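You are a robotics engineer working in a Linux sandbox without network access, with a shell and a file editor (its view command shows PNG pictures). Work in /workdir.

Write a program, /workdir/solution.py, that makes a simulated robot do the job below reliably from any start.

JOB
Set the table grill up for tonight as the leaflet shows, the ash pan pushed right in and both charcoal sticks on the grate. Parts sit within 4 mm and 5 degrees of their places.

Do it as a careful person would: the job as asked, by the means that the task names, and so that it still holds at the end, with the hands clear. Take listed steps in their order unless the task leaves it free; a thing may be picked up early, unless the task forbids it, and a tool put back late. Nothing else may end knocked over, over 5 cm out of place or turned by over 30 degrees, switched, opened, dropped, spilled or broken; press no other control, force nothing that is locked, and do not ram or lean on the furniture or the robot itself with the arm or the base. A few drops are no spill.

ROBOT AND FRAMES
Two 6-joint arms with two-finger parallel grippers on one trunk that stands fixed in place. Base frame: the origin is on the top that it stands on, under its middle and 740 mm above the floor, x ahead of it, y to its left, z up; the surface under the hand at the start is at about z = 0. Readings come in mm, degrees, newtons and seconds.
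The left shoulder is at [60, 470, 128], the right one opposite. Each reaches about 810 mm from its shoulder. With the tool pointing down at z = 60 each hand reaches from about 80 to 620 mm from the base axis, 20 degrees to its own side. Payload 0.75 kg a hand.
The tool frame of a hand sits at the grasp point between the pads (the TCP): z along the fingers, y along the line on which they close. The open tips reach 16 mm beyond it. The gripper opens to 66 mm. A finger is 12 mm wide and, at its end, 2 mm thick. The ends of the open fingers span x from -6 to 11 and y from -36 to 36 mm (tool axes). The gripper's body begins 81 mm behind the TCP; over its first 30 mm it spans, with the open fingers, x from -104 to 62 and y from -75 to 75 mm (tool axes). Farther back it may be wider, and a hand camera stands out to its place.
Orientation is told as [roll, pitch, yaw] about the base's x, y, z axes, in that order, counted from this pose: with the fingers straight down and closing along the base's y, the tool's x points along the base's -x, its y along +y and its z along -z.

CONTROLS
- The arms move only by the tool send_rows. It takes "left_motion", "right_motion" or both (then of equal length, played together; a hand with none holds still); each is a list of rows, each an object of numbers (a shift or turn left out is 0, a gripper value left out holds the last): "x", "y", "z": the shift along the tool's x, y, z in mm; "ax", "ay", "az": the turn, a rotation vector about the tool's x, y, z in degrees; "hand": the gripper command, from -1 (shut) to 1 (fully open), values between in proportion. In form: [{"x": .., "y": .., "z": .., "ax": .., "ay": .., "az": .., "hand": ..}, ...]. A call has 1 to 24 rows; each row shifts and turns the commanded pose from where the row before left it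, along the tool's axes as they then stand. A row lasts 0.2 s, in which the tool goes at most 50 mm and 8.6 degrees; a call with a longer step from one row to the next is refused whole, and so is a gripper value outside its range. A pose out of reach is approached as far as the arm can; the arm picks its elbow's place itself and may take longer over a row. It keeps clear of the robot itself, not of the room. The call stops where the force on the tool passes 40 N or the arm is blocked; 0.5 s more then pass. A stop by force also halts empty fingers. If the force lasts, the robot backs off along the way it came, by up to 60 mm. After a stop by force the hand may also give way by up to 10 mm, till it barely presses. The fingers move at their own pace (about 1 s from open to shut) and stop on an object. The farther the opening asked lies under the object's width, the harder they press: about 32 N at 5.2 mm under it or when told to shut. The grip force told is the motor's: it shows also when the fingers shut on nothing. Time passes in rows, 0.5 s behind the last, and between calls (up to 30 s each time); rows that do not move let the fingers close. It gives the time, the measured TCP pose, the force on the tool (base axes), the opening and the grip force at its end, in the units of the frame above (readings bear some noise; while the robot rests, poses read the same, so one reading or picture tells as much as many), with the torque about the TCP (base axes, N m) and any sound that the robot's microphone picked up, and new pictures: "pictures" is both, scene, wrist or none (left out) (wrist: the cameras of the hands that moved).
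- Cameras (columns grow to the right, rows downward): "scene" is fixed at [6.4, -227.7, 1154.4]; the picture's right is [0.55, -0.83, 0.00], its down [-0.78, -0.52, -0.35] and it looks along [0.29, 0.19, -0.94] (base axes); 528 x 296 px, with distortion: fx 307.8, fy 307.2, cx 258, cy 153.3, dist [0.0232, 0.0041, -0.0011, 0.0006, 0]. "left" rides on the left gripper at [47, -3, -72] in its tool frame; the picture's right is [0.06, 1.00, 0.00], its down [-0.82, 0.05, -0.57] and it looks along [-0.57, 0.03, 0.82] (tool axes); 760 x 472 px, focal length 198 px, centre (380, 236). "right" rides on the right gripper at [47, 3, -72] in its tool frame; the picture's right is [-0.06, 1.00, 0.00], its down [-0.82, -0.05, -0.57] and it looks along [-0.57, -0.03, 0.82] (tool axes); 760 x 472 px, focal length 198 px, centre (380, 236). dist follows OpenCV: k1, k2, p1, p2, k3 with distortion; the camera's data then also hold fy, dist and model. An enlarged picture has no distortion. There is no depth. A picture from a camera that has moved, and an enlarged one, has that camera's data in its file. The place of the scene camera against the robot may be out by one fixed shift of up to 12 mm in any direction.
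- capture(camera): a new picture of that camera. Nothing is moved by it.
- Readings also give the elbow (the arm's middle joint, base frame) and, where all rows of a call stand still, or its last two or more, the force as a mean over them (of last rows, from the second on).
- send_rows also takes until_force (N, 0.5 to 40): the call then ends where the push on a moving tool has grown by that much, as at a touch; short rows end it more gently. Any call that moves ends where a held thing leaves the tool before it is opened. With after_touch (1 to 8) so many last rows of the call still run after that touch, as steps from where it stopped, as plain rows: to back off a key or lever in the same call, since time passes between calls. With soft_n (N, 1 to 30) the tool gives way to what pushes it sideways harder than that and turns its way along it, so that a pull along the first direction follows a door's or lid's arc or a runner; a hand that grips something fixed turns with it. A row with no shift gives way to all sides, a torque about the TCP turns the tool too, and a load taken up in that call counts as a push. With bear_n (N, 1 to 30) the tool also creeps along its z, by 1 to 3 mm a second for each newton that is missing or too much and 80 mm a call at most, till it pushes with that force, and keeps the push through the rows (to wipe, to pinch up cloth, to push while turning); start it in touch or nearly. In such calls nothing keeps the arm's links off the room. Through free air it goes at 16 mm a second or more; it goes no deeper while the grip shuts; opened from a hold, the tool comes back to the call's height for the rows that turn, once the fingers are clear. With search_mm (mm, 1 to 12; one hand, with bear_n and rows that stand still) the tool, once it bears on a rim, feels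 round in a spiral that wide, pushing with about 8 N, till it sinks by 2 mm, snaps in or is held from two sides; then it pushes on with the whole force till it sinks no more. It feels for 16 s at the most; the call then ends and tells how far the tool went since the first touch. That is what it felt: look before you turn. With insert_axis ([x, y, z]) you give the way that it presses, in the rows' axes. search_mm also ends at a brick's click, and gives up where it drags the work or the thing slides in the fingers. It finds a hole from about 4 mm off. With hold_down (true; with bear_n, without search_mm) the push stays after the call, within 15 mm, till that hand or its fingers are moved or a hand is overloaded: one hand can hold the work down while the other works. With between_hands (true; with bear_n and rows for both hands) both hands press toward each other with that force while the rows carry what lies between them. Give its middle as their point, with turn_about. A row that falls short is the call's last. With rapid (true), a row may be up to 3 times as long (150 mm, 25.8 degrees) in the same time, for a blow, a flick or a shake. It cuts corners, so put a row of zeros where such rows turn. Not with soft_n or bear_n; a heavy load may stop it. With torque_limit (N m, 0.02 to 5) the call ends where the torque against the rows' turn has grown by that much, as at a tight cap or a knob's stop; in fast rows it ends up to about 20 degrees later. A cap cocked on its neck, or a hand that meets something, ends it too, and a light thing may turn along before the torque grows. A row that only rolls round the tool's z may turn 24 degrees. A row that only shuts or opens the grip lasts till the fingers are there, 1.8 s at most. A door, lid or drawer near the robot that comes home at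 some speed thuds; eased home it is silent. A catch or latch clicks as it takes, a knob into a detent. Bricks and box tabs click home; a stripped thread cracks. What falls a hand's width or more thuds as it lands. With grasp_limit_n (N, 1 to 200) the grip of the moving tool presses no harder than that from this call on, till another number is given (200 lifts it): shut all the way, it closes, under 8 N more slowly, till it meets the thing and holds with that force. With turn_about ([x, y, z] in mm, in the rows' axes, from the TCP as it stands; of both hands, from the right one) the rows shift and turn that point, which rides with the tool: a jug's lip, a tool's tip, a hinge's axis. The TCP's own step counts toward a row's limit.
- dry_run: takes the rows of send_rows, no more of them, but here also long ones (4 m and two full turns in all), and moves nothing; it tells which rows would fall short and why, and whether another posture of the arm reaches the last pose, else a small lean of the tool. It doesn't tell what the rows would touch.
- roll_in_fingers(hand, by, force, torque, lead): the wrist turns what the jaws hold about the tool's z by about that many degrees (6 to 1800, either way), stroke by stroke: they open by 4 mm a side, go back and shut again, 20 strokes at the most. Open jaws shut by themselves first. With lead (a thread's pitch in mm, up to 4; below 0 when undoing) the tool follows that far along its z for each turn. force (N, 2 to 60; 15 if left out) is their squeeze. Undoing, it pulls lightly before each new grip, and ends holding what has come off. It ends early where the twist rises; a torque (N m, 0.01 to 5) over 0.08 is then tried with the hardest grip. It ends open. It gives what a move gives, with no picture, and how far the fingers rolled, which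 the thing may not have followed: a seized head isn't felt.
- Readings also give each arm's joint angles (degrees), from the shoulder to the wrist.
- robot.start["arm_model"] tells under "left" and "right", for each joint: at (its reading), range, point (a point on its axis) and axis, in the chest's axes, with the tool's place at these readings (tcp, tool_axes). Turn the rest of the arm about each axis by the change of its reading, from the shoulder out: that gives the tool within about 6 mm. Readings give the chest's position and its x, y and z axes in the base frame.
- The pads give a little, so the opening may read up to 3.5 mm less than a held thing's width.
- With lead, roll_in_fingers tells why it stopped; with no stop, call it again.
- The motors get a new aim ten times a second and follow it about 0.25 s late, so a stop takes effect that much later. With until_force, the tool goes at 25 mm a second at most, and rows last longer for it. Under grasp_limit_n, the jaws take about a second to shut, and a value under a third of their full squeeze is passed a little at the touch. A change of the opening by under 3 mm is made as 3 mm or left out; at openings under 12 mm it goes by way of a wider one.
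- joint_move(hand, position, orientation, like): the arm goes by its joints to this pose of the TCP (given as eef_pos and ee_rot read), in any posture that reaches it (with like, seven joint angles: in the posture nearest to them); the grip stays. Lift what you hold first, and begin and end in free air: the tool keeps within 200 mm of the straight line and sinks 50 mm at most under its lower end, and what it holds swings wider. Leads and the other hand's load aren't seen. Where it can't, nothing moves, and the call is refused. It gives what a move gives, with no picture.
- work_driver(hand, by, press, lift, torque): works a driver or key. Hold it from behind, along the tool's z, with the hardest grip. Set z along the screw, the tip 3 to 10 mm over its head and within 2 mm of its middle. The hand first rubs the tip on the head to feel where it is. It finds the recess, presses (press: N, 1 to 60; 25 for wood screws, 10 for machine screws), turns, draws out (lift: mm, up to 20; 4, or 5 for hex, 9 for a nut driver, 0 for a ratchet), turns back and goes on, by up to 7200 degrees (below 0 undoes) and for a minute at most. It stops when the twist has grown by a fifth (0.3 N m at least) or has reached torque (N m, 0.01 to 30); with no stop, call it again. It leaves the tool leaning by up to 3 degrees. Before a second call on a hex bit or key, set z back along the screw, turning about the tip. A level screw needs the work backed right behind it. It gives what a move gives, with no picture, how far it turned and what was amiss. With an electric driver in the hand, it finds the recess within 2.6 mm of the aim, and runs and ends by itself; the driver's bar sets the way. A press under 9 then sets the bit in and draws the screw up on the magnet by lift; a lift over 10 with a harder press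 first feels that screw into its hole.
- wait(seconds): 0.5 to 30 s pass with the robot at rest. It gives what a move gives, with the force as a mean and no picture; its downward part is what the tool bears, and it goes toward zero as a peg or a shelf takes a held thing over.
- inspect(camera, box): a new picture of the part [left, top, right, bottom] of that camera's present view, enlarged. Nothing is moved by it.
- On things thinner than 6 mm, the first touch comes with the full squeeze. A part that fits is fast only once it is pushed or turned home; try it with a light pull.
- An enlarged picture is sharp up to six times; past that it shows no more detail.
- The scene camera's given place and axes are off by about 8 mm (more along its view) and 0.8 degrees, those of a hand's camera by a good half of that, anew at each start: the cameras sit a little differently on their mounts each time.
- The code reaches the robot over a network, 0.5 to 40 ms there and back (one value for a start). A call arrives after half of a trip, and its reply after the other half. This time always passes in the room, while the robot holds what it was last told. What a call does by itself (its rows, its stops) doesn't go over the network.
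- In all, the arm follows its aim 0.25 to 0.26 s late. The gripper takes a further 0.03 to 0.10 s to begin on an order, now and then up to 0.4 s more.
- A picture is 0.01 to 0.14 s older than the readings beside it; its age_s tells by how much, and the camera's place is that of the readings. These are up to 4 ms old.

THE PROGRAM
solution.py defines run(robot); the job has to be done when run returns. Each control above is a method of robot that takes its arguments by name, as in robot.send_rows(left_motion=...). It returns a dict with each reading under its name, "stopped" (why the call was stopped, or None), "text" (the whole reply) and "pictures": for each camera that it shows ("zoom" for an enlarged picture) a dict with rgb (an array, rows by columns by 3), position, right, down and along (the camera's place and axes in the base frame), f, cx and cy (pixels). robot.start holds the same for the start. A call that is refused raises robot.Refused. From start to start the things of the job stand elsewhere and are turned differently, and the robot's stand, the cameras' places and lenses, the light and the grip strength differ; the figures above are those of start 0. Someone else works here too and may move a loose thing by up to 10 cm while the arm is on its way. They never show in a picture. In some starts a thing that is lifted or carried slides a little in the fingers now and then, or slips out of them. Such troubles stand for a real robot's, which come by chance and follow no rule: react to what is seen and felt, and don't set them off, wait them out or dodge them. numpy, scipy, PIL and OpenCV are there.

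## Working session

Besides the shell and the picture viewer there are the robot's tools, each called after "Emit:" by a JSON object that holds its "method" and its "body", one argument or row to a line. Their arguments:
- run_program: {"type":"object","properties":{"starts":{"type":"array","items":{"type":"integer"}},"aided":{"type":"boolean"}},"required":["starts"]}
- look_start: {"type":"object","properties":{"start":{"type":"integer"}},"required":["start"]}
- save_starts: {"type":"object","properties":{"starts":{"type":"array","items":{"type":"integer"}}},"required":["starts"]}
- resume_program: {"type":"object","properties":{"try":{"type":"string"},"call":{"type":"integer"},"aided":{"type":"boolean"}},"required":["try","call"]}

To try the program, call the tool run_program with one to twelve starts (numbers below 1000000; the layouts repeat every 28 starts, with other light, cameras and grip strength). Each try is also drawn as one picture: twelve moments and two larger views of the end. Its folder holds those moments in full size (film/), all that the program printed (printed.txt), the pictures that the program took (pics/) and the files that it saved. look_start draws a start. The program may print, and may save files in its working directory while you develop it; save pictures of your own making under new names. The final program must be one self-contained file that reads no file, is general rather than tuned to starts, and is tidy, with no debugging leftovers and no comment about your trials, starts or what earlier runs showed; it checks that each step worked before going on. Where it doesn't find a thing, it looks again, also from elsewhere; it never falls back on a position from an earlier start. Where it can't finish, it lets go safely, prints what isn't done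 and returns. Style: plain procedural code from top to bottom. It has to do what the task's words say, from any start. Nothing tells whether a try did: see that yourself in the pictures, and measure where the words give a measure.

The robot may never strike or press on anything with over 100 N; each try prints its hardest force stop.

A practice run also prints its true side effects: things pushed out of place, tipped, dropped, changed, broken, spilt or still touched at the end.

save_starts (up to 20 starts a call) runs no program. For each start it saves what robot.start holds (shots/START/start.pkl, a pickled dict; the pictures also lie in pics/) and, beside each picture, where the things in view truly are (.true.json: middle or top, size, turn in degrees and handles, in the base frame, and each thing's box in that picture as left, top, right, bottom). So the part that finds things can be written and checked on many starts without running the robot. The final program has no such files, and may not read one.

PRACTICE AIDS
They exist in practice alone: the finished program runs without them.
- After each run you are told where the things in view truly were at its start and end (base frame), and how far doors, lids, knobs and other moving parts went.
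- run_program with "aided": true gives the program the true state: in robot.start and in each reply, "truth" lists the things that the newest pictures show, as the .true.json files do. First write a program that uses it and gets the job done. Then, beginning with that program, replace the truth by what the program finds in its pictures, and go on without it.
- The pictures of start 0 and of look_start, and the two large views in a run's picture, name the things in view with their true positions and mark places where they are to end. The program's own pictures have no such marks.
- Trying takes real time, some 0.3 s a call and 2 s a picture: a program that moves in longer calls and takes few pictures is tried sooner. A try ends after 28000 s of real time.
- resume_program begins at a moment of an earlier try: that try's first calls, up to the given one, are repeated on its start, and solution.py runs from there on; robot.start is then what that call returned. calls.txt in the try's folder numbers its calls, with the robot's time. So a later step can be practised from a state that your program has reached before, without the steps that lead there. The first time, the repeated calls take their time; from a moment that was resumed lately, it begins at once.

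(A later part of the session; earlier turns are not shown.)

```bash
cd /workdir; cat src/35_search.py src/40_room.py src/50_motion.py
```

```text
# ---------------------------------------------------------------- searching the table for a thing

CELL = 2.0
LEVELS = {"body": RIM, "pan": 18, "grate": 10, "stick": 18, "rail": 10, "guard": 30, "rack": 16}
ON_ITS_BACK = shift(z=30) @ turn(0, -90)   # how the guard lies when it has tipped over
TURNS = {"body": 180, "grate": 180, "stick": 180, "rail": 180}


def grid_over(area, level, cell):
    xs, ys = np.arange(area[0], area[1], cell) + cell / 2, np.arange(area[2], area[3], cell) + cell / 2
    return np.stack(np.broadcast_arrays(xs[None], ys[:, None], level), -1).astype(np.float32)


def unscreened(view, points):
    seen = in_frame(view, apply(inv(view["camera"]), points))
    for planes, place in view["screens"]:
        if seen.any():
            seen[seen] = ~hidden(planes, apply(inv(place), points[seen]), apply(inv(place), view["camera"][:3, 3]))
    return seen


def tints(view, points):
    """The picture's colours at a grid of points, as logs over the colour of the table's wood."""
    def logs(places):
        return np.log(sample(view["image"], project(view, apply(inv(view["camera"]), places))) + 4)

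    if "wood" not in view["kept"]:
        table = grid_over((0, 650, -650, 550), 0, 12)
        shown = logs(table).reshape(-1, 3)[unscreened(view, table.reshape(-1, 3))]
        shown = shown[(shown[:, 0] - shown[:, 1] < 0.45) & (shown[:, 0] - shown[:, 2] > 0.3)]
        view["kept"]["wood"] = (np.median(shown, 0) if len(shown) > 20 else np.log([168, 139, 94])).astype(np.float32)
    return logs(points) - view["kept"]["wood"]


def traits(plan):
    """Of tints seen from above: how dark, pale grey and red each place is, and which way a line runs there."""
    def above(value, limit, width):
        return np.clip(0.5 + (value - limit) / width, 0, 1)
    red, green, blue = cv2.split(plan)
    grey, bright = above(blue - red, 0.27, 0.25), above((red + green + blue) / 3, -0.42, 0.35)
    dx, dy = cv2.Sobel(plan, -1, 1, 0) / 8, cv2.Sobel(plan, -1, 0, 1) / 8
    xx, xy, yy = (cv2.transform(a * b, np.ones((1, 3))) for a, b in ((dx, dx), (dx, dy), (dy, dy)))
    found = [grey * (1 - bright), grey * bright, above(red - green, 0.22, 0.25), (xx - yy) / (xx + yy + 0.01), 2 * xy / (xx + yy + 0.01)]
    return np.dstack([cv2.GaussianBlur(cv2.resize(trait, None, fx=0.5, fy=0.5, interpolation=cv2.INTER_AREA), (0, 0), 1.0) for trait in found])


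def table_map(views, area, level):
    """The traits of the table at a level, merged over the views, and how well each place is seen."""
    points, coarse = grid_over(area, level, CELL), grid_over(area, level, 6 * CELL)
    total, weights = 0, 0
    for view in views:
        merged = traits(tints(view, points))
        ray = view["camera"][:3, 3] - coarse
        weight = ray[..., 2] ** 2 / (ray ** 2).sum(-1) ** 2 * 4e5 * unscreened(view, coarse.reshape(-1, 3)).reshape(coarse.shape[:2])
        weight = cv2.resize(cv2.erode(weight, np.ones((3, 3))), merged.shape[1::-1]).astype(np.float32)
        total, weights = total + merged * weight[..., None], weights + weight
    return total / (weights[..., None] + 0.03), weights


def top_view(thing, rest, level):
    """The tints of a resting thing as seen from above, and its outline."""
    reach = 4 * CELL * np.ceil((np.linalg.norm(apply(rest, thing["points"])[:, :2], axis=1).max() + 20) / (4 * CELL)) + CELL
    ground = grid_over((-reach, reach, -reach, reach), 0, CELL / 2)
    points = apply(inv(rest), ground.reshape(-1, 3))
    tops = np.zeros((len(thing["sight"]), len(points)), np.float32)
    for top, planes in zip(tops, thing["sight"]):
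        rate = (planes[:, :3] @ rest[2, :3])[:, None]
        cut = -heights(planes[None], points)[:, 0] / np.where(np.abs(rate) < 1e-6, 1e-6, rate)
        upper, lower = np.where(rate > -1e-6, cut, 1e3).min(0), np.where(rate <= -1e-6, cut, -1e3).max(0)
        top[:] = upper * (upper > lower) * (upper < level + 45)
    covered = tops.max(0) > 0
    shade = 0.006 * np.clip(level - tops.max(0), 0, 60)
    plan = ((TINTS[thing["stuffs"][tops.argmax(0)]] - shade[:, None]) * covered[:, None]).reshape(ground.shape)
    outline = cv2.dilate(covered.reshape(ground.shape[:2]).astype(np.float32), cv2.getStructuringElement(cv2.MORPH_ELLIPSE, (25, 25)))
    return cv2.resize(np.dstack([plan, outline]).astype(np.float32), None, fx=0.5, fy=0.5, interpolation=cv2.INTER_AREA)


def proposals(kind, table, area, rest, level, count):
    """The poses at which a thing's top view agrees best with a table map, with their agreement."""
    plan = top_view(MODELS[kind], rest, level)
    worth = np.array([1, 1, 1.5, 1, 1] if kind != "body" else [0.3, 0.3, 0.3, 1, 1], np.float32)
    table = table * worth
    yaws = np.arange(0, TURNS.get(kind, 360), 10 if kind == "stick" else 4)
    layers, energy, scores = cv2.split(table), (table ** 2).sum(2), np.zeros((len(yaws), *table.shape[:2]), np.float32)
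    for yaw, score in zip(yaws, scores):
        turned = cv2.warpAffine(plan, cv2.getRotationMatrix2D(((len(plan) - 1) / 2,) * 2, -float(yaw), 1), plan.shape[:2])
        wanted = traits(np.ascontiguousarray(turned[..., :3])) * worth
        window = cv2.resize(turned[..., 3], wanted.shape[:2], interpolation=cv2.INTER_AREA)
        agreement = sum(cv2.filter2D(layer, -1, wish, borderType=cv2.BORDER_CONSTANT)
                        for layer, wish in zip(layers, cv2.split(wanted)) if np.abs(wish).max() > 0.05)
        own = (wanted ** 2).sum()
        score[:] = agreement / np.sqrt(own * (cv2.filter2D(energy, -1, window, borderType=cv2.BORDER_CONSTANT) + 0.15 * own))
    places, found = grid_over(area, 0, 2 * CELL), []
    for _ in range(count):
        k, row, column = np.unravel_index(scores.argmax(), scores.shape)
        found.append((scores[k, row, column], on_table(*places[row, column, :2], yaws[k]) @ rest))
        alike = np.abs(wrap((yaws - yaws[k]) * 360 / TURNS.get(kind, 360))) < 60
        near = np.linalg.norm(places - places[row, column], axis=2) < 22
        scores[alike[:, None, None] & near] = -1
    return found


# ---------------------------------------------------------------- what is where, and what is in the way

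ROBOT = {}   # "link": the robot's controls
ARMS = {}    # hand -> its posture, calibration, last command and load
WHERE = {}   # name of a thing -> its pose
MOUNTED = []   # the parts that sit in or on the body
FAILED = []   # (hand, tool pose) of the grasps that did not work


def model_of(name):
    return MODELS[kind_of(name)]


def tool_of(hand):
    return tool_at(hand, ARMS[hand]["q"])


def camera_of(hand):
    return tool_of(hand) @ ARMS[hand]["mount"]


def gap(first, A, second, B, enough=60):
    """How far two shells at A and B are apart at least; beyond `enough` it is only estimated."""
    relative = inv(A) @ B
    rough = np.linalg.norm(apply(relative, second["middle"]) - first["middle"]) - first["radius"] - second["radius"]
    if rough > enough:
        return rough
    return min(heights(first["planes"], apply(relative, second["points"])).max(0).min(),
               heights(second["planes"], apply(inv(relative), first["points"])).max(0).min())


def hand_shells(T, width):
    return [(PALM, T)] + [(FINGERS[side], T @ shift(y=side * width / 2)) for side in (-1, 1)]


def link_shells(hand, q):
    frames = joint_frames(hand, q)
    return [(UPPER_LINK, frames[1]), (FORE_LINK, frames[2])]


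def arm_shells(hand):
    arm = ARMS[hand]
    return link_shells(hand, arm["q"]) + hand_shells(tool_of(hand), arm["width"])


def fixtures():
    return [(STAND, np.eye(4))] + [(ARM_BASE, pose(shoulder(hand) * (1, 1, 0))) for hand in HANDS]


def obstacles(layout, without=()):
    return fixtures() + [(model_of(name), T) for name, T in layout.items() if name not in without]


def load_of(hand):
    arm = ARMS[hand]
    return (model_of(arm["holds"]), arm["grasp"]) if arm["holds"] else None


def around(hand):
    """Everything that an arm must keep clear of."""
    return obstacles(WHERE, [ARMS[hand]["holds"]]) + arm_shells(OTHER[hand])


def clearance(shells, others, enough=60):
    return min([enough] + [gap(first, A, second, B, enough) for first, A in shells for second, B in others])


def wall_gap(shells):
    """How far shells keep from where walls may stand: behind the leaflet, and at the table's right end."""
    points = np.vstack([apply(T, first["points"]) for first, T in shells])
    x, y = WHERE["leaflet"][:2, 3] if "leaflet" in WHERE else (565, 600)
    return min(x + 95 - points[:, 0].max(), points[:, 1].min() - min(y - 1180, -610), 790 - points[:, 1].max())


def height_of(shells):
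    return min(apply(T, first["points"])[:, 2].min() for first, T in shells)


def room_for(hand, q, width, others, load=None, enough=60):
    """The least gap between the arm in posture q, with its load (model, grasp), and everything else.
    The lowest 50 mm over the table count as taken, since a thing may have been moved there."""
    T, links = tool_at(hand, q), link_shells(hand, q)
    moving = hand_shells(T, width) + ([(load[0], T @ inv(load[1]))] if load else [])
    return min(clearance(moving, others + links[:1], enough), clearance(links[1:], others, enough),
               wall_gap(moving + links) + 10, max(height_of(moving) - 50, 0.3 * height_of(moving)))


def joint_path(start, end, pace=1.0):
    """Postures from start to end, one for each row, easing in and out."""
    count = int(np.ceil(np.abs((end - start) / (3.2, 3.2, 4.5, 6, 6, 7)).max() / pace)) + 1
    times = np.cumsum([0.4] + [1] * (count - 1) + [0.6, 0.25])
    return list(start + np.outer(times / times[-1], end - start))


def line_path(hand, start, end, step=12.0):
    """Postures along the straight line between two tool poses, or None if it leaves the reach."""
    whole = step_between(start, end)
    count = int(np.ceil(max(np.linalg.norm(whole[:3]) / step, np.linalg.norm(whole[3:]) / 4, 1)))
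    path = [posture(hand, nudge(start, whole * (k + 1) / count)) for k in range(count)]
    return None if any(q is None for q in path) or np.abs(np.diff(path + path[-1:], axis=0)).max() > 40 else path


def route(hand, start, goal, width, others, load=None, margin=22):
    """Corner postures of a free way between two postures."""
    ends = [(tool_at(hand, q), room_for(hand, q, width, others, load, margin)) for q in (start, goal)]
    lowest = lowest_with(ARMS[hand]["holds"]) + (0, 0, 6, 0, 0, 0)

    def free(a, b):
        path = joint_path(a, b, 0.7)
        for k in RNG.permutation(len(path)):
            T = tool_at(hand, path[k])
            needed = min([margin] + [room - 2.5 + 0.2 * np.linalg.norm((T - end)[:2, 3]) for end, room in ends])
            if room_for(hand, path[k], width, others, load, margin) < needed:
                return False
        return True

    def raised(q, by, inward):
        T = tool_at(hand, q)
        q = posture(hand, shift(*(unit(shoulder(hand) - T[:3, 3])[:2] * inward), by) @ T)
        return q if q is not None and q[2] > lowest[2] else None

    if free(start, goal):
        return [goal]
    lifts = [(by, inward) for by in (30, 70, 110, 150, 200, 250) for inward in (0, 40, 90, 150)]
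    sides = [[q] + [up for lift in lifts for up in [raised(q, *lift)] if up is not None and free(q, up)] for q in (start, goal)]
    pairs = sorted(itertools.product(*sides), key=lambda pair: tool_at(hand, pair[0])[2, 3] + tool_at(hand, pair[1])[2, 3])
    for a, b in pairs[1:]:
        if free(a, b):
            return [q for q in (a, b) if q is not start and q is not goal] + [goal]
    for _ in range(60):
        a, b = (side[RNG.integers(len(side))] for side in sides)
        between = np.clip((a + b) / 2 + RNG.normal(size=6) * (15, 12, 12, 10, 15, 40) - (0, 20, 0, 0, 0, 0), lowest, HIGHEST)
        if free(a, between) and free(between, b):
            return [a, between, b, goal]
    if margin > 12:
        return route(hand, start, goal, width, others, load, 12)
    raise Trouble(f"no free way for the {hand} arm")


# ---------------------------------------------------------------- moving

def read_tool(reply, hand):
    return pose(reply[hand + "_eef_pos"], Rotation.from_euler("xyz", reply[hand + "_ee_rot"], degrees=True).as_matrix()) @ DOWN


def note(reply):
    """Takes over a reply's readings; the pose and the joint angles make up for each other's rounding."""
    for hand, arm in ARMS.items():
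        joints = np.delete(reply[hand + "_joint angles"], 2)
        J = jacobian(hand, joints)
        arm["read"] = joints + np.linalg.solve(J.T @ J + np.eye(6), J.T @ step_between(tool_at(hand, joints), read_tool(reply, hand)))
        arm["q"] = arm["read"] + arm["offsets"]
        arm["width"], arm["force"] = reply[hand + "_gripper_width"], np.array(reply[hand + "_ft_force"])
        if arm["holds"]:
            WHERE[arm["holds"]] = tool_of(hand) @ inv(arm["grasp"])
    return reply


def wake(robot):
    ROBOT["link"] = robot
    WHERE.clear()
    MOUNTED.clear()
    FAILED.clear()
    for hand in HANDS:
        ARMS[hand] = {"offsets": np.zeros(6), "mount": camera_mount(hand), "holds": None, "grasp": None,
                      "learnt": np.zeros((3, 6)), "command": read_tool(robot.start, hand), "sure": False, "plan": None, "exit": None,
                      "lens": new_view(robot.start["pictures"][hand], None)}
    note(robot.start)


def take_command(hand):
    """Makes the commanded pose known, by commanding the posture that the arm is in."""
    arm = ARMS[hand]
    q = arm["read"] + lead(hand, arm["read"], np.zeros(6, int))
    T = tool_at(hand, q)
    angles = Rotation.from_matrix((T @ DOWN)[:3, :3]).as_euler("xyz", degrees=True)
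    with contextlib.suppress(ROBOT["link"].Refused):
        reply = note(ROBOT["link"].joint_move(hand=hand, position=T[:3, 3].tolist(), orientation=angles.tolist(), like=np.insert(q, 2, 0).tolist()))
        arm["command"], arm["sure"] = T, not reply["stopped"]


def lead(hand, q, way):
    """How far the command must lead each joint, against its load and, in the way it goes, its friction."""
    arm, frames = ARMS[hand], joint_frames(hand, q)
    elbow, wrist = ((frames[k][:3, 3] - shoulder(hand)) @ frames[0][:3, 0] / 1000 for k in (2, 3))
    load = -(1 + heaviness(arm["holds"])) * np.array([0, 0.94 * elbow + 2.06 * wrist, 1.55 * (wrist - elbow), 0, 0, 0])
    friction = np.array([0.16, 0.17, 0.33, 0.14, 0.18, 0.2]) + np.array([0, 0.56, 0.22, 0, 0, 0]) * np.abs(load)
    return load + way * friction + arm["learnt"][way, range(6)]


def send(hand, aims, width=None, **options):
    """Commands the tool through the poses `aims`, a row each unless a step is too long for one."""
    arm, rows = ARMS[hand], []
    for aim in aims:
        whole, start = step_between(arm["command"], aim), arm["command"]
        count = int(max(np.linalg.norm(whole[:3]) / 48, np.linalg.norm(whole[3:]) / 8.3)) + 1
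        for k in range(count):
            following = nudge(start, whole * (k + 1) / count)
            rows.append(dict(zip(("x", "y", "z", "ax", "ay", "az"), step_between(np.eye(4), inv(arm["command"]) @ following).tolist())))
            arm["command"] = following
    if width is not None:
        rows[0]["hand"] = float(np.clip(width / 33 - 1, -1, 1))
    for first in range(0, len(rows), 24):
        reply = note(ROBOT["link"].send_rows(**{hand + "_motion": rows[first:first + 24]}, **options))
        if reply["stopped"]:
            arm["command"] = read_tool(reply, hand)
            for each in ARMS.values():
                each["sure"] = False
            raise Trouble(f"the {hand} arm was {reply['stopped'].split(';')[0]}")
    return reply


def drive(hand, path, width=None, free=True):
    """Goes through the postures of a path. In free air, what the joints fall short by is learnt."""
    arm = ARMS[hand]
    wanted, learnt, aims = [arm["read"]] + [q - arm["offsets"] for q in path], arm["learnt"], []
    learnt *= np.exp(-np.abs(wanted[-1] - wanted[0]) / 40)
    for k, q in enumerate(wanted[1:], 1):
        change = q - wanted[max(k - 3, 0)]
        way = (np.sign(change) * (np.abs(change) > (0.05, 0.08, 0.08, 0.06, 0.06, 0.08))).astype(int)
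        aims.append(tool_at(hand, q + lead(hand, q, way)))
    send(hand, aims, width)
    drove(hand, wanted, way, free)  #dev
    if free:
        learnt[way, range(6)] += (0.3 if len(path) > 1 else 0.5) * np.clip(wanted[-1] - arm["read"], -0.4, 0.4) * (way != 0)
        learnt[0] = (learnt[1] + learnt[-1]) / 2
        np.clip(learnt, -0.7, 0.7, out=learnt)


def travel(hand, goal, width=None):
    """Takes the arm to a posture by a free way."""
    arm = ARMS[hand]
    if not arm["sure"]:
        take_command(hand)
    corners = [arm["q"]] + route(hand, arm["q"], goal, max(arm["width"], width or 0), around(hand), load_of(hand))
    drive(hand, [q for a, b in zip(corners, corners[1:]) for q in joint_path(a, b)], width)
    arm["sure"] &= bool(np.abs(arm["q"] - goal).max() < 1.2)


def glide(hand, T, step=12.0, width=None, free=True):
    """Takes the tool to T in a straight line, `step` mm a row."""
    path = line_path(hand, tool_of(hand), T, step)
    if path is None:
        raise Trouble(f"out of the {hand} arm's reach")
    drive(hand, path, width, free)


def ease(hand, T, stretch=14.0, free=True):
    """Takes the tool slowly to T in short stretches; False as soon as something holds it back."""
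    start = tool_of(hand)
    whole = step_between(start, T)
    count = int(np.linalg.norm(whole[:3]) / stretch) + 1
    for k in range(count):
        aim = nudge(start, whole * (k + 1) / count)
        for _ in range(3):
            glide(hand, aim, 4, free=free)
            log("ease", step_between(tool_of(hand), aim), ARMS[hand]["force"])  #dev
            if step_between(tool_of(hand), aim)[:3] @ unit(whole[:3]) < 5:
                break
        else:
            return False
    return True


def misfit(thing, A, B):
    """How far a thing's points at A lie from those at B at most: across, and in height."""
    moves = np.abs(apply(A, thing["points"]) - apply(B, thing["points"]))
    return np.array([np.hypot(moves[:, 0], moves[:, 1]).max(), moves[:, 2].max()])


def settle(hand, T, limit, height=2.5):
    """Corrects the tool's pose in free air till its load, or else its fingers, are within limits of where T has them."""
    thing, grasp = load_of(hand) or (FINGERS[1], np.eye(4))
    for _ in range(4):
        if np.all(misfit(thing, tool_of(hand) @ inv(grasp), T @ inv(grasp)) < (limit, height)):
            break
        glide(hand, T)


def set_jaws(hand, width, **options):
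    send(hand, [ARMS[hand]["command"]], width, **options)
```

```bash
cd /workdir; cat src/60_look.py src/70_survey.py src/75_plan.py
```

```text
# ---------------------------------------------------------------- looking

def aim_view(view):
    """Sets a view's camera pose and screens from the readings at which it was taken."""
    hand = view["hand"]
    q = {h: view["read"][h] + ARMS[h]["offsets"] for h in HANDS}
    tool, other = tool_at(hand, q[hand]), OTHER[hand]
    shells = fixtures() + link_shells(hand, q[hand])[:1] + link_shells(other, q[other]) + hand_shells(tool_at(other, q[other]), view["widths"][other])
    view["camera"] = tool @ ARMS[hand]["mount"]
    view["screens"] = finger_screens(tool, view["widths"][hand]) + [(s["planes"], T) for s, T in shells]
    return view


def look(hand, names=()):
    """A picture from a hand's camera; with the names of things, enlarged to the part that shows them."""
    lens = ARMS[hand]["lens"]
    if names:
        send(hand, [ARMS[hand]["command"]])
        pixels = project(lens, np.vstack([apply(inv(camera_of(hand)) @ WHERE[name], model_of(name)["points"]) for name in names]))
        size = np.array(lens["image"].shape[1::-1])
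        part = size * np.clip(1.12 * (np.ptp(pixels, axis=0) / size).max(), 0.2, 1)
        corner = np.clip((pixels.min(0) + pixels.max(0) - part) / 2, 0, size - part)
        picture = ROBOT["link"].inspect(camera=hand, box=np.r_[corner, corner + part].round().astype(int).tolist())["pictures"]["zoom"]
    else:
        picture = send(hand, [ARMS[hand]["command"]], pictures="wrist")["pictures"][hand]
    return aim_view(dict(new_view(picture, None), hand=hand, read={h: ARMS[h]["read"] for h in HANDS}, widths={h: ARMS[h]["width"] for h in HANDS}))


def screened(views, name):
    """The views, knowing which other things may hide the named one."""
    others = [(model_of(other)["planes"], T) for other, T in WHERE.items() if other != name and other != "rack"]
    return [dict(view, screens=view["screens"] + others) for view in views]


def viewpoints(hand, target, distance, lowest):
    """Random postures from which the camera looks down at a point, each with its slant and its extra distance."""
    for way, slant, roll, farther in RNG.uniform((-180, 0, -180, 0), (180, 65, 180, 1), (1200, 4)):
        sight = ARMS[hand]["mount"][:3, 3] + distance * (1 + 1.2 * farther ** 3) * unit(np.array([-0.22, 0, 1]))
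        T = pose(target) @ turn(2, way) @ turn(1, slant) @ turn(2, roll) @ DOWN @ pose(-sight)
        q = posture(hand, T)
        if q is not None and T[2, 3] > lowest and 25 < q[2] < 160 and q[4] < 118:
            yield q, slant, farther ** 3


def viewpoint(hand, target, distance, lowest, unlike=()):
    """A free posture from which the camera looks steeply down at a point; with `unlike`, one far from those postures."""
    def cost(option):
        q, slant, farther = option
        novelty = min([np.linalg.norm((q - other) * (1, 1, 1, 1.5, 1, 0.4)) for other in unlike], default=0)
        return slant + 150 * farther + 0.06 * np.abs(q - ARMS[hand]["q"]).sum() - novelty

    for q, _, _ in sorted(viewpoints(hand, target, distance, lowest), key=cost):
        if room_for(hand, q, 66, around(hand), None, 30) > 28:
            return q
    raise Trouble(f"no place for the {hand} camera to look from")


def vantage(hand, scenes):
    """A free posture from which the camera best measures the body and some parts. Each scene has the other arm's
    posture and the parts' poses at a moment that is to be watched."""
    other, B = OTHER[hand], WHERE["body"]
    busy = [shell for q, _ in scenes for shell in link_shells(other, q) + hand_shells(tool_at(other, q), 66)]
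    target = np.mean([apply(B, (0, 0, 90))] + [T[:3, 3] for T in scenes[0][1].values()], 0)
    free = (q for q, _, _ in viewpoints(hand, target, 290, 170) if room_for(hand, q, 66, around(hand) + busy, None, 40) > 38)

    def cost(q):
        total = 0.0005 * np.abs(q - ARMS[hand]["q"]).sum()
        for working, parts in scenes:
            view = aim_view(dict(ARMS[hand]["lens"], hand=hand, widths={hand: 66, other: ARMS[other]["width"]},
                                 read={hand: q - ARMS[hand]["offsets"], other: working - ARMS[other]["offsets"]}))
            total += sum(vagueness(screened([view], name)[0], model_of(name), T) for name, T in dict(parts, body=B).items())
        return total

    best = min(itertools.islice(free, 45), key=cost, default=None)
    if best is None:
        raise Trouble(f"no place for the {hand} camera to watch from")
    log("vantage", hand, best, round(cost(best), 2))  #dev
    return best


def parking(hand):
    return posture(hand, shift(250, 500 * SIDE[hand], 330) @ DOWN)


def park(hand):
    if np.abs(ARMS[hand]["q"] - parking(hand)).max() > 8:
        travel(hand, parking(hand))


def calibrate(sightings):
    """Finds each joint's fixed error, and each camera's small one, from (view, name, fit) of things on the table."""
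    names = sorted({name for _, name, _ in sightings})
    mounts = {hand: ARMS[hand]["fitted mount"] for hand in HANDS}
    expected = np.array([1.5, 0.8, 0.8, 3, 2, 3, 0.8, 0.8, 1.5, 0.3, 0.3, 0.3])
    floor = np.diag([0.6, 0.6, 0.6, 0.15, 0.15, 0.15]) ** 2
    seen = [(view, names.index(name), inv(view["camera"]) @ fit["pose"], np.linalg.inv(np.linalg.cholesky(4 * fit["covariance"] + floor)))
            for view, name, fit in sightings]

    def unpack(x):
        errors = dict(zip(HANDS, x[:24].reshape(2, 12) * expected))
        return ({hand: (errors[hand][:6], mounts[hand] @ nudge(np.eye(4), errors[hand][6:])) for hand in HANDS},
                [flat(nudge(WHERE[name], (dx, dy, 0, 0, 0, dyaw))) for name, (dx, dy, dyaw) in zip(names, x[24:].reshape(-1, 3))])

    def misses(x, scale):
        arms, places = unpack(x)
        cameras = {id(view): tool_at(hand, view["read"][hand] + arms[hand][0]) @ arms[hand][1]
                   for view in {id(s[0]): s[0] for s in seen}.values() for hand in [view["hand"]]}
        found = np.array([weight @ step_between(cameras[id(view)] @ relative, places[k]) for view, k, relative, weight in seen])
        size = (found ** 2).sum(1, keepdims=True) / scale ** 2 + 1e-9
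        return np.r_[(found * np.sqrt(np.log1p(size) / size)).ravel(), x[:24]]

    x = np.zeros(24 + 3 * len(names))
    for scale in (15, 3):
        x = least_squares(misses, x, args=(scale,), max_nfev=12, ftol=1e-3).x
    arms, places = unpack(x)
    for hand in HANDS:
        ARMS[hand]["offsets"], ARMS[hand]["mount"] = arms[hand]
        ARMS[hand]["q"] = ARMS[hand]["read"] + ARMS[hand]["offsets"]
    WHERE.update(zip(names, places))


# ---------------------------------------------------------------- finding the things

PARTS = ("pan", "grate", "stick 1", "stick 2", "rail 1", "rail 2", "guard", "rack")
TABLE = (-150, 786, -720, 768)


def loose_parts():
    return [name for name in PARTS if name not in MOUNTED]


def clearest(views, thing, T, count):
    """Those views that show most of a thing at T, and largest."""
    def worth(view):
        seen = apply(inv(view["camera"]) @ T, visible_edges(view, thing, T)[:, :3])
        return (1 / seen[:, 2]).sum()
    return sorted(views, key=worth, reverse=True)[:count]


def find_body(views):
    """Where the body stands and which way round, from views whose poses are still some degrees off."""
    body, area, fits = MODELS["body"], (-48, 768, -504, 504), []
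    for view in views:
        for _, T in proposals("body", table_map([view], area, RIM)[0], area, np.eye(4), RIM, 2):
            fit = locate(body, [view], T, spread(T, 2, 1.5, view["camera"]) + spread(T, (6, 6, 10), (2.5, 2.5, 3)))
            if fit["match"] > 0.75 and fit["count"] > 300:
                fits.append(flat(fit["pose"]))
    if not fits:
        raise Trouble("the grill's body was not found")
    return min(fits, key=lambda T: sum(min(apart(T, other)[0], 80) for other in fits))


def sightings_of(name, views, shifts, turns):
    T, thing = WHERE[name], model_of(name)
    fits = [(view, name, locate(thing, [view], T, spread(T, shifts, turns, view["camera"])))
            for view in screened(views, name) if len(visible_edges(view, thing, T)) > 0.12 * len(thing["edges"])]
    return [(view, name, fit) for view, name, fit in fits if fit["match"] > 0.62]


def calibrate_on_body(views):
    for shifts, turns in ((7, 2.8), (2, 0.6)):
        sightings = sightings_of("body", views, shifts, turns)
        if any(sum(view["hand"] == hand for view, _, _ in sightings) < 3 for hand in HANDS):
            raise Trouble("the grill's body was not seen often enough")
        both = [sum(refine(MODELS["body"], [view], T, T, spread(T, 1, 0.3))["match"] for view, _, fit in sightings
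                    for T in [fit["pose"] @ turn(2, angle)]) for angle in (0, 180)]
        calibrate(sightings)
        WHERE["body"] = WHERE["body"] @ turn(2, 180 * np.argmax(both))
        for view in views:
            aim_view(view)


def find_leaflet(views):
    """The leaflet stands somewhere along the back of the table and faces the robot."""
    leaflet, views, fits = MODELS["leaflet"], screened(views, "leaflet"), []
    for y in range(-600, 721, 110):
        T = on_table(630, y, -90)
        T = locate(leaflet, clearest(views, leaflet, T, 4), T, spread(T, (45, 50, 0.1), (0.05, 0.05, 5)))["pose"]
        fits.append(refine(leaflet, views, T, T, spread(T, (4, 4, 0.1), (0.05, 0.05, 2))))
    best = max(fits, key=lambda fit: (fit["match"] - 0.4) * fit["count"])
    if best["match"] < 0.58:
        raise Trouble("the leaflet was not found")
    return flat(best["pose"])


def candidates(name, views, area, rest=np.eye(4), count=6):
    """Poses at which a part may lie on the table, with their merits, the best first."""
    kind, thing, views, found = kind_of(name), model_of(name), screened(views, name), []
    for score, T in proposals(kind, table_map(views, area, LEVELS[kind])[0], area, rest, LEVELS[kind], count):
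        fit = locate(thing, clearest(views, thing, T, 4), T, spread(T, (4, 4, 0.3), (0.1, 0.1, 5 if kind == "stick" else 3)))
        if clearance([(thing, fit["pose"])], [(model_of(other), place) for other, place in WHERE.items() if other != name]) > -4:
            found.append((score + fit["match"] * min(1, fit["count"] / 40), fit["pose"]))
    return sorted(found, key=lambda pair: -pair[0])


def scan(hand, target, distance, lowest, unlike=()):
    travel(hand, viewpoint(hand, target, distance, lowest, unlike), 66)
    return look(hand)


def sweep(hand, scatter):
    """Pictures of a hand's half of the table, from places that vary by `scatter`."""
    targets = np.array([(380, 480), (600, 250), (100, 230), (380, 20)]) * (1, SIDE[hand]) + RNG.uniform(-scatter, scatter, (4, 2))
    views = [scan(hand, (x, y, 0), 460, 310) for x, y in targets]
    park(hand)
    return views


def survey(scatter):
    """Looks the table over with both hands, calibrates them on the grill's body and finds everything."""
    WHERE.clear()
    views = []
    for hand in HANDS:
        views += sweep(hand, scatter)
        ARMS[hand]["mount"] = ARMS[hand]["fitted mount"] = fit_mount(hand, views[-4:])
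    WHERE["body"] = find_body([aim_view(view) for view in views])
    for hand in HANDS:
        used = []
        for _ in range(3):
            views.append(scan(hand, WHERE["body"][:3, 3] + (0, 0, 70), 350, 300, used))
            used.append(ARMS[hand]["q"])
        park(hand)
    calibrate_on_body(views)
    WHERE["leaflet"] = find_leaflet(views)
    for name in ("pan", "grate", "rack", "rail 1", "rail 2", "stick 1", "stick 2", "guard"):
        found = candidates(name, views, TABLE)
        log("found", name, [(round(merit, 2), T[:2, 3].round()) for merit, T in found[:3]])  #dev
        if found and found[0][0] > 1.15:
            WHERE[name] = found[0][1]


# ---------------------------------------------------------------- planning how to move a part

PAD = shift(2, 0, 10)   # the middle of the pads' working ends, in the tool frame


def new_grip(at, tips, closing, tilts, lean, jaws, cost=0):
    """A way to hold a thing: where the pads go, how low their tips reach, the direction in which they close, how the
    tool may tilt about that direction and lean across it, and the openings for coming, holding and leaving."""
    return dict(zip(("open", "shut", "free"), jaws), at=at, tips=tips, closing=closing, tilts=tilts, lean=lean, cost=cost)


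GRIPS = {
    "pan": [new_grip((0, -66), 8, 90, range(-60, 1, 10), 10, (34, 14, 26))]
    + [new_grip((x, 0), 7, 90, (-30, -15, 0, 15, 30), 0, (24, 2, 16), 2) for x in (-49, 49)],
    "grate": [new_grip((0, 0), 18, 90, range(-40, 41, 10), 20, (30, 8, 22))],
    "stick": [new_grip((0, 0), 11, 90, range(-40, 41, 10), 0, (opening, 35, 44), cost) for opening, cost in ((50, 0), (44, 2))],
    "rail": [new_grip((0, 0), 2, 0, range(-45, 46, 15), 30, (26, 14, 20))],
    "guard": [new_grip((0, 28.6), 36, 0, range(-45, 46, 15), 30, (30, 3, 16))],
    "tipped guard": [new_grip((x, 0), 30, 90, (-60, -45, -30), 0, (20, 3, 14)) for x in (-122, 122)],
    "rack": [new_grip((0, -6), 10, 90, range(-30, 31, 10), 0, (32, 27, 32))],
}
SEATS = {   # where each kind of part belongs, in the body's frame
    "pan": [shift(0, -29.5, SLOT_FLOOR)], "grate": [shift(z=LEDGE)], "stick": [shift(x, 0, LEDGE + 7.4) for x in (-56, 56)],
    "rail": [shift(0, y, NOTCH_FLOOR) for y in (37, -37)], "guard": [shift(0, 43.4, RIM)], "rack": [shift(z=119)],
}
WAYS_IN = {   # the shifts from its seat through which a part is brought in
    "pan": [(0, -142, 3.5), (0, -124, 3.5), (0, -70, 3.5), (0, -12, 2.5)], "grate": [(0, 0, 90), (0, 0, 72), (0, 0, 8)],
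    "stick": [(0, 0, 78), (0, 0, 12)], "rail": [(0, 0, 32), (0, 0, 12)], "guard": [(0, 0, 46), (0, 0, 26), (0, 0, 14)],
    "rack": [(0, 0, 45), (0, 0, 17)],
}
WAY_DOWN = np.array([shift(z=z) for z in (55, 8, 0)])
HAND_OVER = 3.0   # what it costs to set a part down and take it again


def grasp_pose(grip, tilt, flip, lean=0):
    """The tool's pose in the frame of the thing that it takes."""
    t, a = np.radians([abs(tilt), abs(lean)])
    dip = (6 * np.cos(t) + 5 * np.sin(t)) * np.cos(a)
    height = max(grip["tips"] + dip, 0.5 + dip + (grip["open"] / 2 + 2) * np.sin(a))
    return shift(*grip["at"], height) @ turn(2, grip["closing"]) @ turn(0, lean) @ turn(1, tilt) @ turn(2, flip) @ DOWN @ inv(PAD)


@functools.cache
def grasps_of(kind, most_lean):
    """Each grasp has the tool's pose on the resting part ("taking") and once the jaws have squared the part ("held")."""
    return [dict(grip, hand=hand, cost=grip["cost"] + (tilt / 35) ** 2 + (lean / 10) ** 2,
                 taking=grasp_pose(grip, tilt, flip, lean), held=grasp_pose(grip, tilt, flip))
            for hand in HANDS for grip in GRIPS[kind] for tilt in grip["tilts"] for flip in (0, 180)
            for lean in range(-30, 31, 5) if abs(lean) <= min(most_lean, grip["lean"])]


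def twins(kind, T):
    """The poses in which a part looks and fits the same."""
    return [T @ turn(2, angle) for angle in range(0, 360, TURNS.get(kind, 360))]


def usual_seat(name):
    return SEATS[kind_of(name)][name.endswith("2")]


def built_up_to(name, B):
    """The body at B, with the parts of the leaflet's earlier steps in their seats."""
    earlier = [other for other in PARTS[:PARTS.index(name)] if kind_of(other) != kind_of(name)]
    return {"body": B, **{other: B @ usual_seat(other) for other in earlier}}


def free_seats(kind):
    taken = [WHERE[name] for name in MOUNTED if kind_of(name) == kind]
    return [seat for seat in SEATS[kind] if all(apart(WHERE["body"] @ seat, T)[0] > 20 for T in taken)]


def ways_in(kind, seats):
    """The poses, in the body's frame, through which a part may get to one of the seats."""
    return np.array([[shift(*step) @ twin for step in WAYS_IN[kind]] + [twin] for seat in seats for twin in twins(kind, seat)])


def way_to_grasp(T, back=60):
    """The tool's poses on its way to a grasp at T: it comes from above and along its fingers."""
    away = unit((0, 0, 1) - T[..., :3, 2])
    way = np.repeat(T[..., None, :, :], 3, -3)
    way[..., :3, 3] += np.array([back, back / 2, 0])[:, None] * away[..., None, :]
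    return way


def hand_clear(tools, width, others, fingers, palm):
    return all(clearance(shells[:1], others, palm) >= palm and clearance(shells[1:], others, fingers) >= fingers
               and height_of(shells[:1]) > palm for T in tools[::-1] for shells in [hand_shells(T, width)])


def arm_clear(hand, tools, others):
    for q, reached, T in zip(*postures(hand, tools), tools):
        shells, links = hand_shells(T, 66), link_shells(hand, q)
        if not reached or clearance(links[1:], others, 12) < 12 or clearance(shells, links[:1], 8) < 8 or wall_gap(shells + links) < 0:
            return False
    return True


def can_pick(name, grasp, T, layout):
    others, tools = obstacles(layout, [name]), way_to_grasp(T @ grasp["taking"])
    return hand_clear(tools, grasp["open"], others, 2.5, 8) and arm_clear(grasp["hand"], tools, others)


def can_put(name, grasp, way, layout, touching):
    """Whether a held part can go along a way, coming near only the things in `touching`, and the hand can leave it there."""
    others, tools = obstacles(layout, [name]), np.vstack([way @ grasp["held"], way_to_grasp(way[-1] @ grasp["held"], 30)[:2]])
    part = [(model_of(name), T) for T in way]
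    return (hand_clear(tools, grasp["free"], others, 0.5, 9) and arm_clear(grasp["hand"], tools, others)
            and clearance(part, obstacles(layout, [name] + touching), 6) >= 6 and wall_gap(part) > 15)


def tipped(name):
    return name == "guard" and tilt_of(WHERE[name]) > 60


def pick_options(name, T, most_lean):
    """The grasps within reach for a part at T, the cheapest first."""
    options = [dict(grasp, cost=grasp["cost"] + strain(grasp["hand"], way_to_grasp(tool), name)
                    + 5 * sum(hand == grasp["hand"] and max(apart(tool, other)) < 15 for hand, other in FAILED))
               for grasp in grasps_of("tipped guard" if tipped(name) else kind_of(name), most_lean) for tool in [T @ grasp["taking"]]]
    return sorted((grasp for grasp in options if np.isfinite(grasp["cost"])), key=lambda grasp: grasp["cost"])


def direct_move(name):
    """The best grasp, with its way, that takes a part to a free seat in one go; or None."""
    ways = WHERE["body"] @ ways_in(kind_of(name), free_seats(kind_of(name)))
    plans = [dict(grasp, cost=grasp["cost"] + extra, way=way) for grasp in pick_options(name, WHERE[name], 10) if not tipped(name)
             for way, extra in zip(ways, strain(grasp["hand"], ways @ grasp["held"], name)) if np.isfinite(extra)]
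    return next((plan for plan in sorted(plans, key=lambda plan: plan["cost"])
                 if can_pick(name, plan, WHERE[name], WHERE) and can_put(name, plan, plan["way"], WHERE, ["body"] + MOUNTED)), None)


def ways_to_pick(name, layout):
    """The grasps by which a part can be taken from where it lies, each in its least leaning form."""
    found = []
    for grasp in pick_options(name, layout[name], 30):
        known = any(grasp["hand"] == other["hand"] and np.allclose(grasp["held"], other["held"]) for other in found)
        if not known and can_pick(name, grasp, layout[name], layout):
            found.append(grasp)
    return found


def move_aside(name, firsts, body, keep_out):
    """One of the grasps `firsts`, with a way that sets the part down on a free spot, if possible one from which it can
    go to its seat once the body stands at `body`; or None."""
    if not firsts:
        return None
    kind, thing, grill = kind_of(name), model_of(name), built_up_to(name, body)
    ways = body @ ways_in(kind, free_seats(kind))
    seconds = [grasp for grasp in grasps_of(kind, 0) if any(can_put(name, grasp, way, dict(grill, leaflet=WHERE["leaflet"]), list(grill))
                                                            for way in ways[np.isfinite(strain(grasp["hand"], ways @ grasp["held"], name))])]
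    spots = np.array([on_table(*row) for row in RNG.uniform((40, -600, -180), (600, min(WHERE["leaflet"][1, 3] + 150, 500), 180), (9000, 3))])
    spots = spots[is_free(thing, spots, obstacles(WHERE, [name]) + keep_out, 18)]
    there = np.array([grasp["cost"] + strain(grasp["hand"], spots[:, None] @ (WAY_DOWN @ grasp["held"]), name) for grasp in firsts])
    onward = np.array([grasp["cost"] + strain(grasp["hand"], way_to_grasp(spots @ grasp["held"]), name) for grasp in seconds]
                      + [12 + np.linalg.norm(spots[:, :2, 3] - body[:2, 3], axis=1) / 50])
    costs = there.min(0) + onward.min(0) + np.linalg.norm(spots[:, :2, 3] - WHERE[name][:2, 3], axis=1) / 400
    for k in np.argsort(costs)[:np.isfinite(costs).sum()]:
        way = spots[k] @ WAY_DOWN
        if wall_gap([(thing, spots[k])]) > 50 and (onward[:, k].min() >= 12 or any(
                can_pick(name, grasp, spots[k], {**WHERE, **grill}) for grasp, cost in zip(seconds, onward[:, k]) if cost < 12)):
            for n in np.argsort(there[:, k])[:np.isfinite(there[:, k]).sum()]:
                if can_put(name, firsts[n], way, WHERE, []):
                    return dict(firsts[n], way=way)
    return None


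def is_free(thing, spots, others, margin):
    """On which of many spots a thing keeps a margin from all others, as seen from above."""
    low, cell = np.array([-400, -1000]), 4
    plan = np.full((500, 350), 255, np.uint8)
    for other, T in others:
        points = apply(T, other["points"])
        cv2.fillConvexPoly(plan, cv2.convexHull(((points[points[:, 2] < 200, :2] - low) / cell).astype(np.int32)), 0)
    room = cv2.distanceTransform(plan, cv2.DIST_L2, 3) * cell
    outline = np.unique(np.round(thing["points"][:, :2] / 10), axis=0) * 10
    cells = ((outline @ spots[:, :2, :2].transpose(0, 2, 1) + spots[:, None, :2, 3] - low) / cell).astype(int)
    return room[cells[..., 1], cells[..., 0]].min(1) > margin
```

```bash
cd /workdir; cat src/77_tow.py src/78_observe.py
```

```text
# ---------------------------------------------------------------- planning how to slide the body

GYRATION = 115.0   # how far from its middle the body's feet rub, on the whole
WALL_GRIPS = [new_grip(at, RIM - 26, closing, (0, -20, 20, -40, 40), 0, (50, 22, 50))
              for at, closing in [((x, 0), 90) for x in (-114, 114)] + [((x, y), 0) for x in (-70, 0, 70) for y in (-64, 64)]]


def drift(at, heading, length):
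    """How the body moves, in its own frame, when a point of it is drawn by `length` with a pull toward `heading`."""
    pull = np.array([np.cos(np.radians(heading)), np.sin(np.radians(heading))])
    spin = (at[0] * pull[1] - at[1] * pull[0]) / GYRATION ** 2 + 1e-9
    time = length / np.linalg.norm(pull + spin * np.array([-at[1], at[0]]))
    pivot = shift(-pull[1] / spin, pull[0] / spin)
    return pivot @ turn(2, np.degrees(spin * time)) @ inv(pivot)


STROKES = [(np.array([drift(grip["at"], heading, part * length) for part in np.linspace(0, 1, 6)]),
            np.array([grasp_pose(grip, tilt, flip) for tilt in grip["tilts"] for flip in (0, 180)]))
           for grip in WALL_GRIPS for heading in range(0, 360, 20) for length in (30, 60, 100, 140)]
STROKE_ENDS = np.array([path[-1] for path, _ in STROKES])


def remoteness(A, B):
    """How far the body has to slide between two poses, on the whole; A may be an array."""
    angle = np.arctan2(A[..., 1, 0] * B[0, 0] - A[..., 0, 0] * B[1, 0], A[..., 0, 0] * B[0, 0] + A[..., 1, 0] * B[1, 0])
    return np.hypot(np.linalg.norm(A[..., :2, 3] - B[:2, 3], axis=-1), GYRATION * angle)


def next_stroke(B, goal):
    """The pull that takes the body from B nearest to the goal: hand, grasp and the body's poses."""
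    fixed = obstacles({"leaflet": WHERE["leaflet"]})
    inside = [(model_of(name), inv(WHERE["body"]) @ WHERE[name]) for name in MOUNTED]
    left = remoteness(B @ STROKE_ENDS, goal)
    for k in np.argsort(left)[:(left < remoteness(B, goal) - 8).sum()]:
        path, grasps = B @ STROKES[k][0], STROKES[k][1]
        ways = np.concatenate([way_to_grasp(path[0] @ grasps), path[1:] @ grasps[:, None], way_to_grasp(path[-1] @ grasps, 40)[:, :1]], 1)
        options = sorted((cost + 0.15 * (n // 2), hand, n) for hand in HANDS for n, cost in enumerate(strain(hand, ways)) if cost < 2)
        bodies = [(MODELS["body"], T) for T in path[1:]]
        if options and clearance(bodies, fixed, 25) >= 25 and wall_gap(bodies) > 25:
            for _, hand, n in options:
                if hand_clear(ways[n], 50, fixed, 15, 15) and arm_clear(hand, ways[n], fixed) and hand_clear(grasps[n:n + 1], 50, inside, 2, 6):
                    return dict(WALL_GRIPS[0], hand=hand, taking=grasps[n], held=grasps[n], path=path)
    return None


@functools.cache
def seatings(name):
    """The grasps, with ways in the body's frame, by which a part gets to its seat past the parts before it."""
    kind, others = kind_of(name), [(model_of(other), T) for other, T in built_up_to(name, np.eye(4)).items()]
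    return [dict(grasp, way=way) for grasp in grasps_of(kind, 0) for way in ways_in(kind, [usual_seat(name)])
            if hand_clear(way @ grasp["held"], grasp["free"], others, 0.5, 9)]


def effort(bodies):
    """For each of the body's poses, what it would cost to put the remaining parts in."""
    total = np.zeros(len(bodies))
    for name in loose_parts():
        open_ones = np.isfinite(total)
        total[open_ones] += np.min([plan["cost"] + min(strain(plan["hand"], way_to_grasp(WHERE[name] @ plan["held"]), name), HAND_OVER)
                                    + strain(plan["hand"], bodies[open_ones, None] @ (plan["way"] @ plan["held"])[[0, -1]], name)
                                    for plan in seatings(name)], 0)
    return total


def way_open(name, B, layout):
    """Whether a part can be brought to its seat with the body at B, past the other things of a layout."""
    grill = built_up_to(name, B)
    return any(np.isfinite(strain(plan["hand"], way @ plan["held"], name)) and can_put(name, plan, way, {**layout, **grill}, list(grill))
               for plan in seatings(name) for way in [B @ plan["way"]])


def workable(B):
    """Whether the remaining parts can be put in with the body at B, once loose things are out of the way."""
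    return all(way_open(name, B, {"leaflet": WHERE["leaflet"]}) for name in loose_parts())


def pan_lane(B):
    """The room before the slot that must stay free till the pan is in."""
    return [(MODELS["pan"], B @ shift(0, y, 3.5) @ usual_seat("pan")) for y in (-165, -80) if "pan" not in MOUNTED]


def in_the_way(path):
    """The loose parts that the body would brush on a path, or hem in at its end."""
    bodies, later = [(MODELS["body"], B) for B in path], dict(WHERE, body=path[-1])
    return [name for name in loose_parts() for part in [[(model_of(name), WHERE[name])]]
            if clearance(part, bodies, 16) < 16 or clearance(part, bodies[-1:], 70) < 70
            and not any(can_pick(name, grasp, WHERE[name], later) for grasp in pick_options(name, WHERE[name], 10))]


def tow_path(goal):
    """The body's poses on its way to a goal, or None if it cannot be drawn there."""
    path = [WHERE["body"]]
    while remoteness(path[-1], goal) > 15:
        stroke = next_stroke(path[-1], goal)
        if stroke is None or len(path) > 40:
            return None
        path += list(stroke["path"][1:])
    return path


def plan_tow():
    """A path for the body to a pose near by, at and around which the remaining parts can be put in."""
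    goals = np.array([on_table(x, y, yaw) for x in range(180, 500, 30) for y in range(-200, 221, 30) for yaw in range(0, 360, 15)])
    nearby = np.array([on_table(x, y, yaw) for x, y, yaw in itertools.product((-10, 10), (-10, 10), (-4, 4))])
    costs, plans = effort(goals) + remoteness(goals, WHERE["body"]) / 25, []
    for k in np.argsort(costs)[:np.isfinite(costs).sum()]:
        if len(plans) < 5 and all(remoteness(goals[k], plan[1][-1]) > 45 for plan in plans) \
                and clearance([(MODELS["body"], goals[k])], obstacles({"leaflet": WHERE["leaflet"]}), 30) >= 30 \
                and np.isfinite(effort(goals[k] @ nearby)).all() and all(workable(B) for B in goals[k] @ nearby):
            path = tow_path(goals[k])
            if path is not None and len(path) > 1:
                plans.append((costs[k] + HAND_OVER * len(in_the_way(path)), path + [goals[k]]))
    if not plans:
        raise Trouble("there is no place to slide the body to")
    return min(plans, key=lambda plan: plan[0])[1]




# ---------------------------------------------------------------- following the things with the cameras

def set_place(name, T):
    """Notes where a thing is; what is mounted goes with the body."""
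    if name == "body":
        for other in MOUNTED:
            WHERE[other] = T @ inv(WHERE["body"]) @ WHERE[other]
    WHERE[name] = T


def lose(name):
    """Gives up what was known of a part's place, so that it is searched for."""
    if name in PARTS:
        del WHERE[name]
    raise Trouble(f"the {name} is not where it should be")


def fit_near(views, name, T, doubt, tilt=0.6):
    """Fits a resting thing that should lie within about `doubt` of T."""
    thing = model_of(name)
    fit = locate(thing, screened(views, name), T, spread(T, (doubt, doubt, 1 + 1.7 * tilt), (tilt, tilt, doubt * 50 / thing["radius"])))
    log("observe", name, fit, T, views[0])  #dev
    return fit


def convincing(fit):
    return fit["match"] > 0.5 and fit["worst"] > 0.2 and fit["count"] >= 15


def observe(view, name, doubt):
    """Corrects a resting thing's pose from a view."""
    fit = fit_near([view], name, WHERE[name], doubt)
    if not convincing(fit):
        lose(name)
    set_place(name, fit["pose"])


def observe_body(view, doubt):
    """Corrects the body's pose from a view, unless that shows too little of it to tell."""
    doubt = doubt if len(visible_edges(screened([view], "body")[0], MODELS["body"], WHERE["body"])) > 120 else 1.2
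    fit = fit_near([view], "body", WHERE["body"], doubt)
    if fit["match"] > 0.55:
        set_place("body", fit["pose"])
    elif fit["match"] < 0.35 or fit["count"] > 150:
        lose("body")


def anchored(view):
    """A view with its camera's pose corrected so that the body appears where it is known to stand."""
    fit = fit_near([view], "body", WHERE["body"], 5, 0.8)
    if fit["match"] < 0.5:
        lose("body")
    change = WHERE["body"] @ inv(fit["pose"])
    return dict(view, camera=change @ view["camera"], screens=[(planes, change @ T) for planes, T in view["screens"]])


def in_good_view(view, name, T):
    """Whether a view shows enough of a thing at T to tell if it is there."""
    thing = model_of(name)
    shown = len(visible_edges(screened([view], name)[0], thing, T))
    return shown > max(20, 0.15 * len(thing["edges"])) and apart(view["camera"], T)[0] < 450


def watch(view, shells, but):
    """Makes sure that none of the loose parts near some shells has been moved."""
    for name in loose_parts():
        if name != but and clearance([(model_of(name), WHERE[name])], shells, 100) < 100 and in_good_view(view, name, WHERE[name]) \
                and fit_near([view], name, WHERE[name], 4)["match"] < 0.45:
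            lose(name)


def observe_load(hand, view, doubt=0.0):
    """Corrects how a hand's load sits in the fingers, from a view that may be off by `doubt`.
    The larger a slip, the more clearly it has to fit better."""
    def merit(fit):
        return fit["match"] + 0.4 * fit["worst"]

    arm, tool = ARMS[hand], tool_of(hand)
    name = arm["holds"]
    T, thing, views = WHERE[name], model_of(name), screened([view], name)
    unsure = spread(T, doubt, 0.3 * doubt)
    fit = refine(thing, views, T, T, unsure + spread(T, (0.8, 0.4, 0.8), (0.5, 0.7, 0.5), tool @ PAD))
    for shifts, turns in (((1.5, 0.7, 1.5), (2, 3, 1.5)), ((7, 1, 7), (6, 12, 3)), ((10, 1, 10), (8, 30, 4))):
        if fit["match"] < 0.55 or turns[1] < 30:
            wider = locate(thing, views, T, unsure + spread(T, shifts, turns, tool @ PAD))
            fit = wider if merit(wider) > merit(fit) + 0.09 else fit
    log("load", name, fit, T, view)  #dev
    if fit["match"] < 0.42:
        raise Trouble(f"the {name} is not in the {hand} hand as it should be")
    arm["grasp"], WHERE[name] = inv(fit["pose"]) @ tool, fit["pose"]


def examine(names):
    """An enlarged view of some parts at the body, from the best place that the nearer hand gets to."""
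    hand = min(HANDS, key=lambda hand: np.linalg.norm(shoulder(hand) - WHERE["body"][:3, 3]))
    park(OTHER[hand])
    travel(hand, vantage(hand, [(ARMS[OTHER[hand]]["q"], {name: WHERE[name] for name in names})]), 66)
    return anchored(look(hand, ["body"] + names))


def shows_seated(view, name, seat):
    """True if a view shows a part in a seat of the body, False if it shows that it is not there, else None."""
    fit = fit_near([view], name, WHERE["body"] @ seat, 2.5, 1.3)
    place = inv(WHERE["body"]) @ fit["pose"]
    log("sits", name, step_between(place, seat), misfit(model_of(name), place, seat))  #dev
    if not convincing(fit):
        return False if fit["match"] < 0.35 and fit["count"] > 40 else None
    distance, angle = apart(place, seat)
    return bool(distance < 3.2 and angle < 3.5 and misfit(model_of(name), place, seat)[1] < 4.5)


def sits(name, seat, view):
    """Whether a part is in a seat of the body; unless the view shows it there, it is looked at from better places."""
    verdicts = [shows_seated(view, name, seat)]
    while not verdicts[-1] and len(verdicts) < 3 and verdicts.count(False) < 2:
        verdicts.append(shows_seated(examine([name]), name, seat))
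    return verdicts[-1] or False not in verdicts
```

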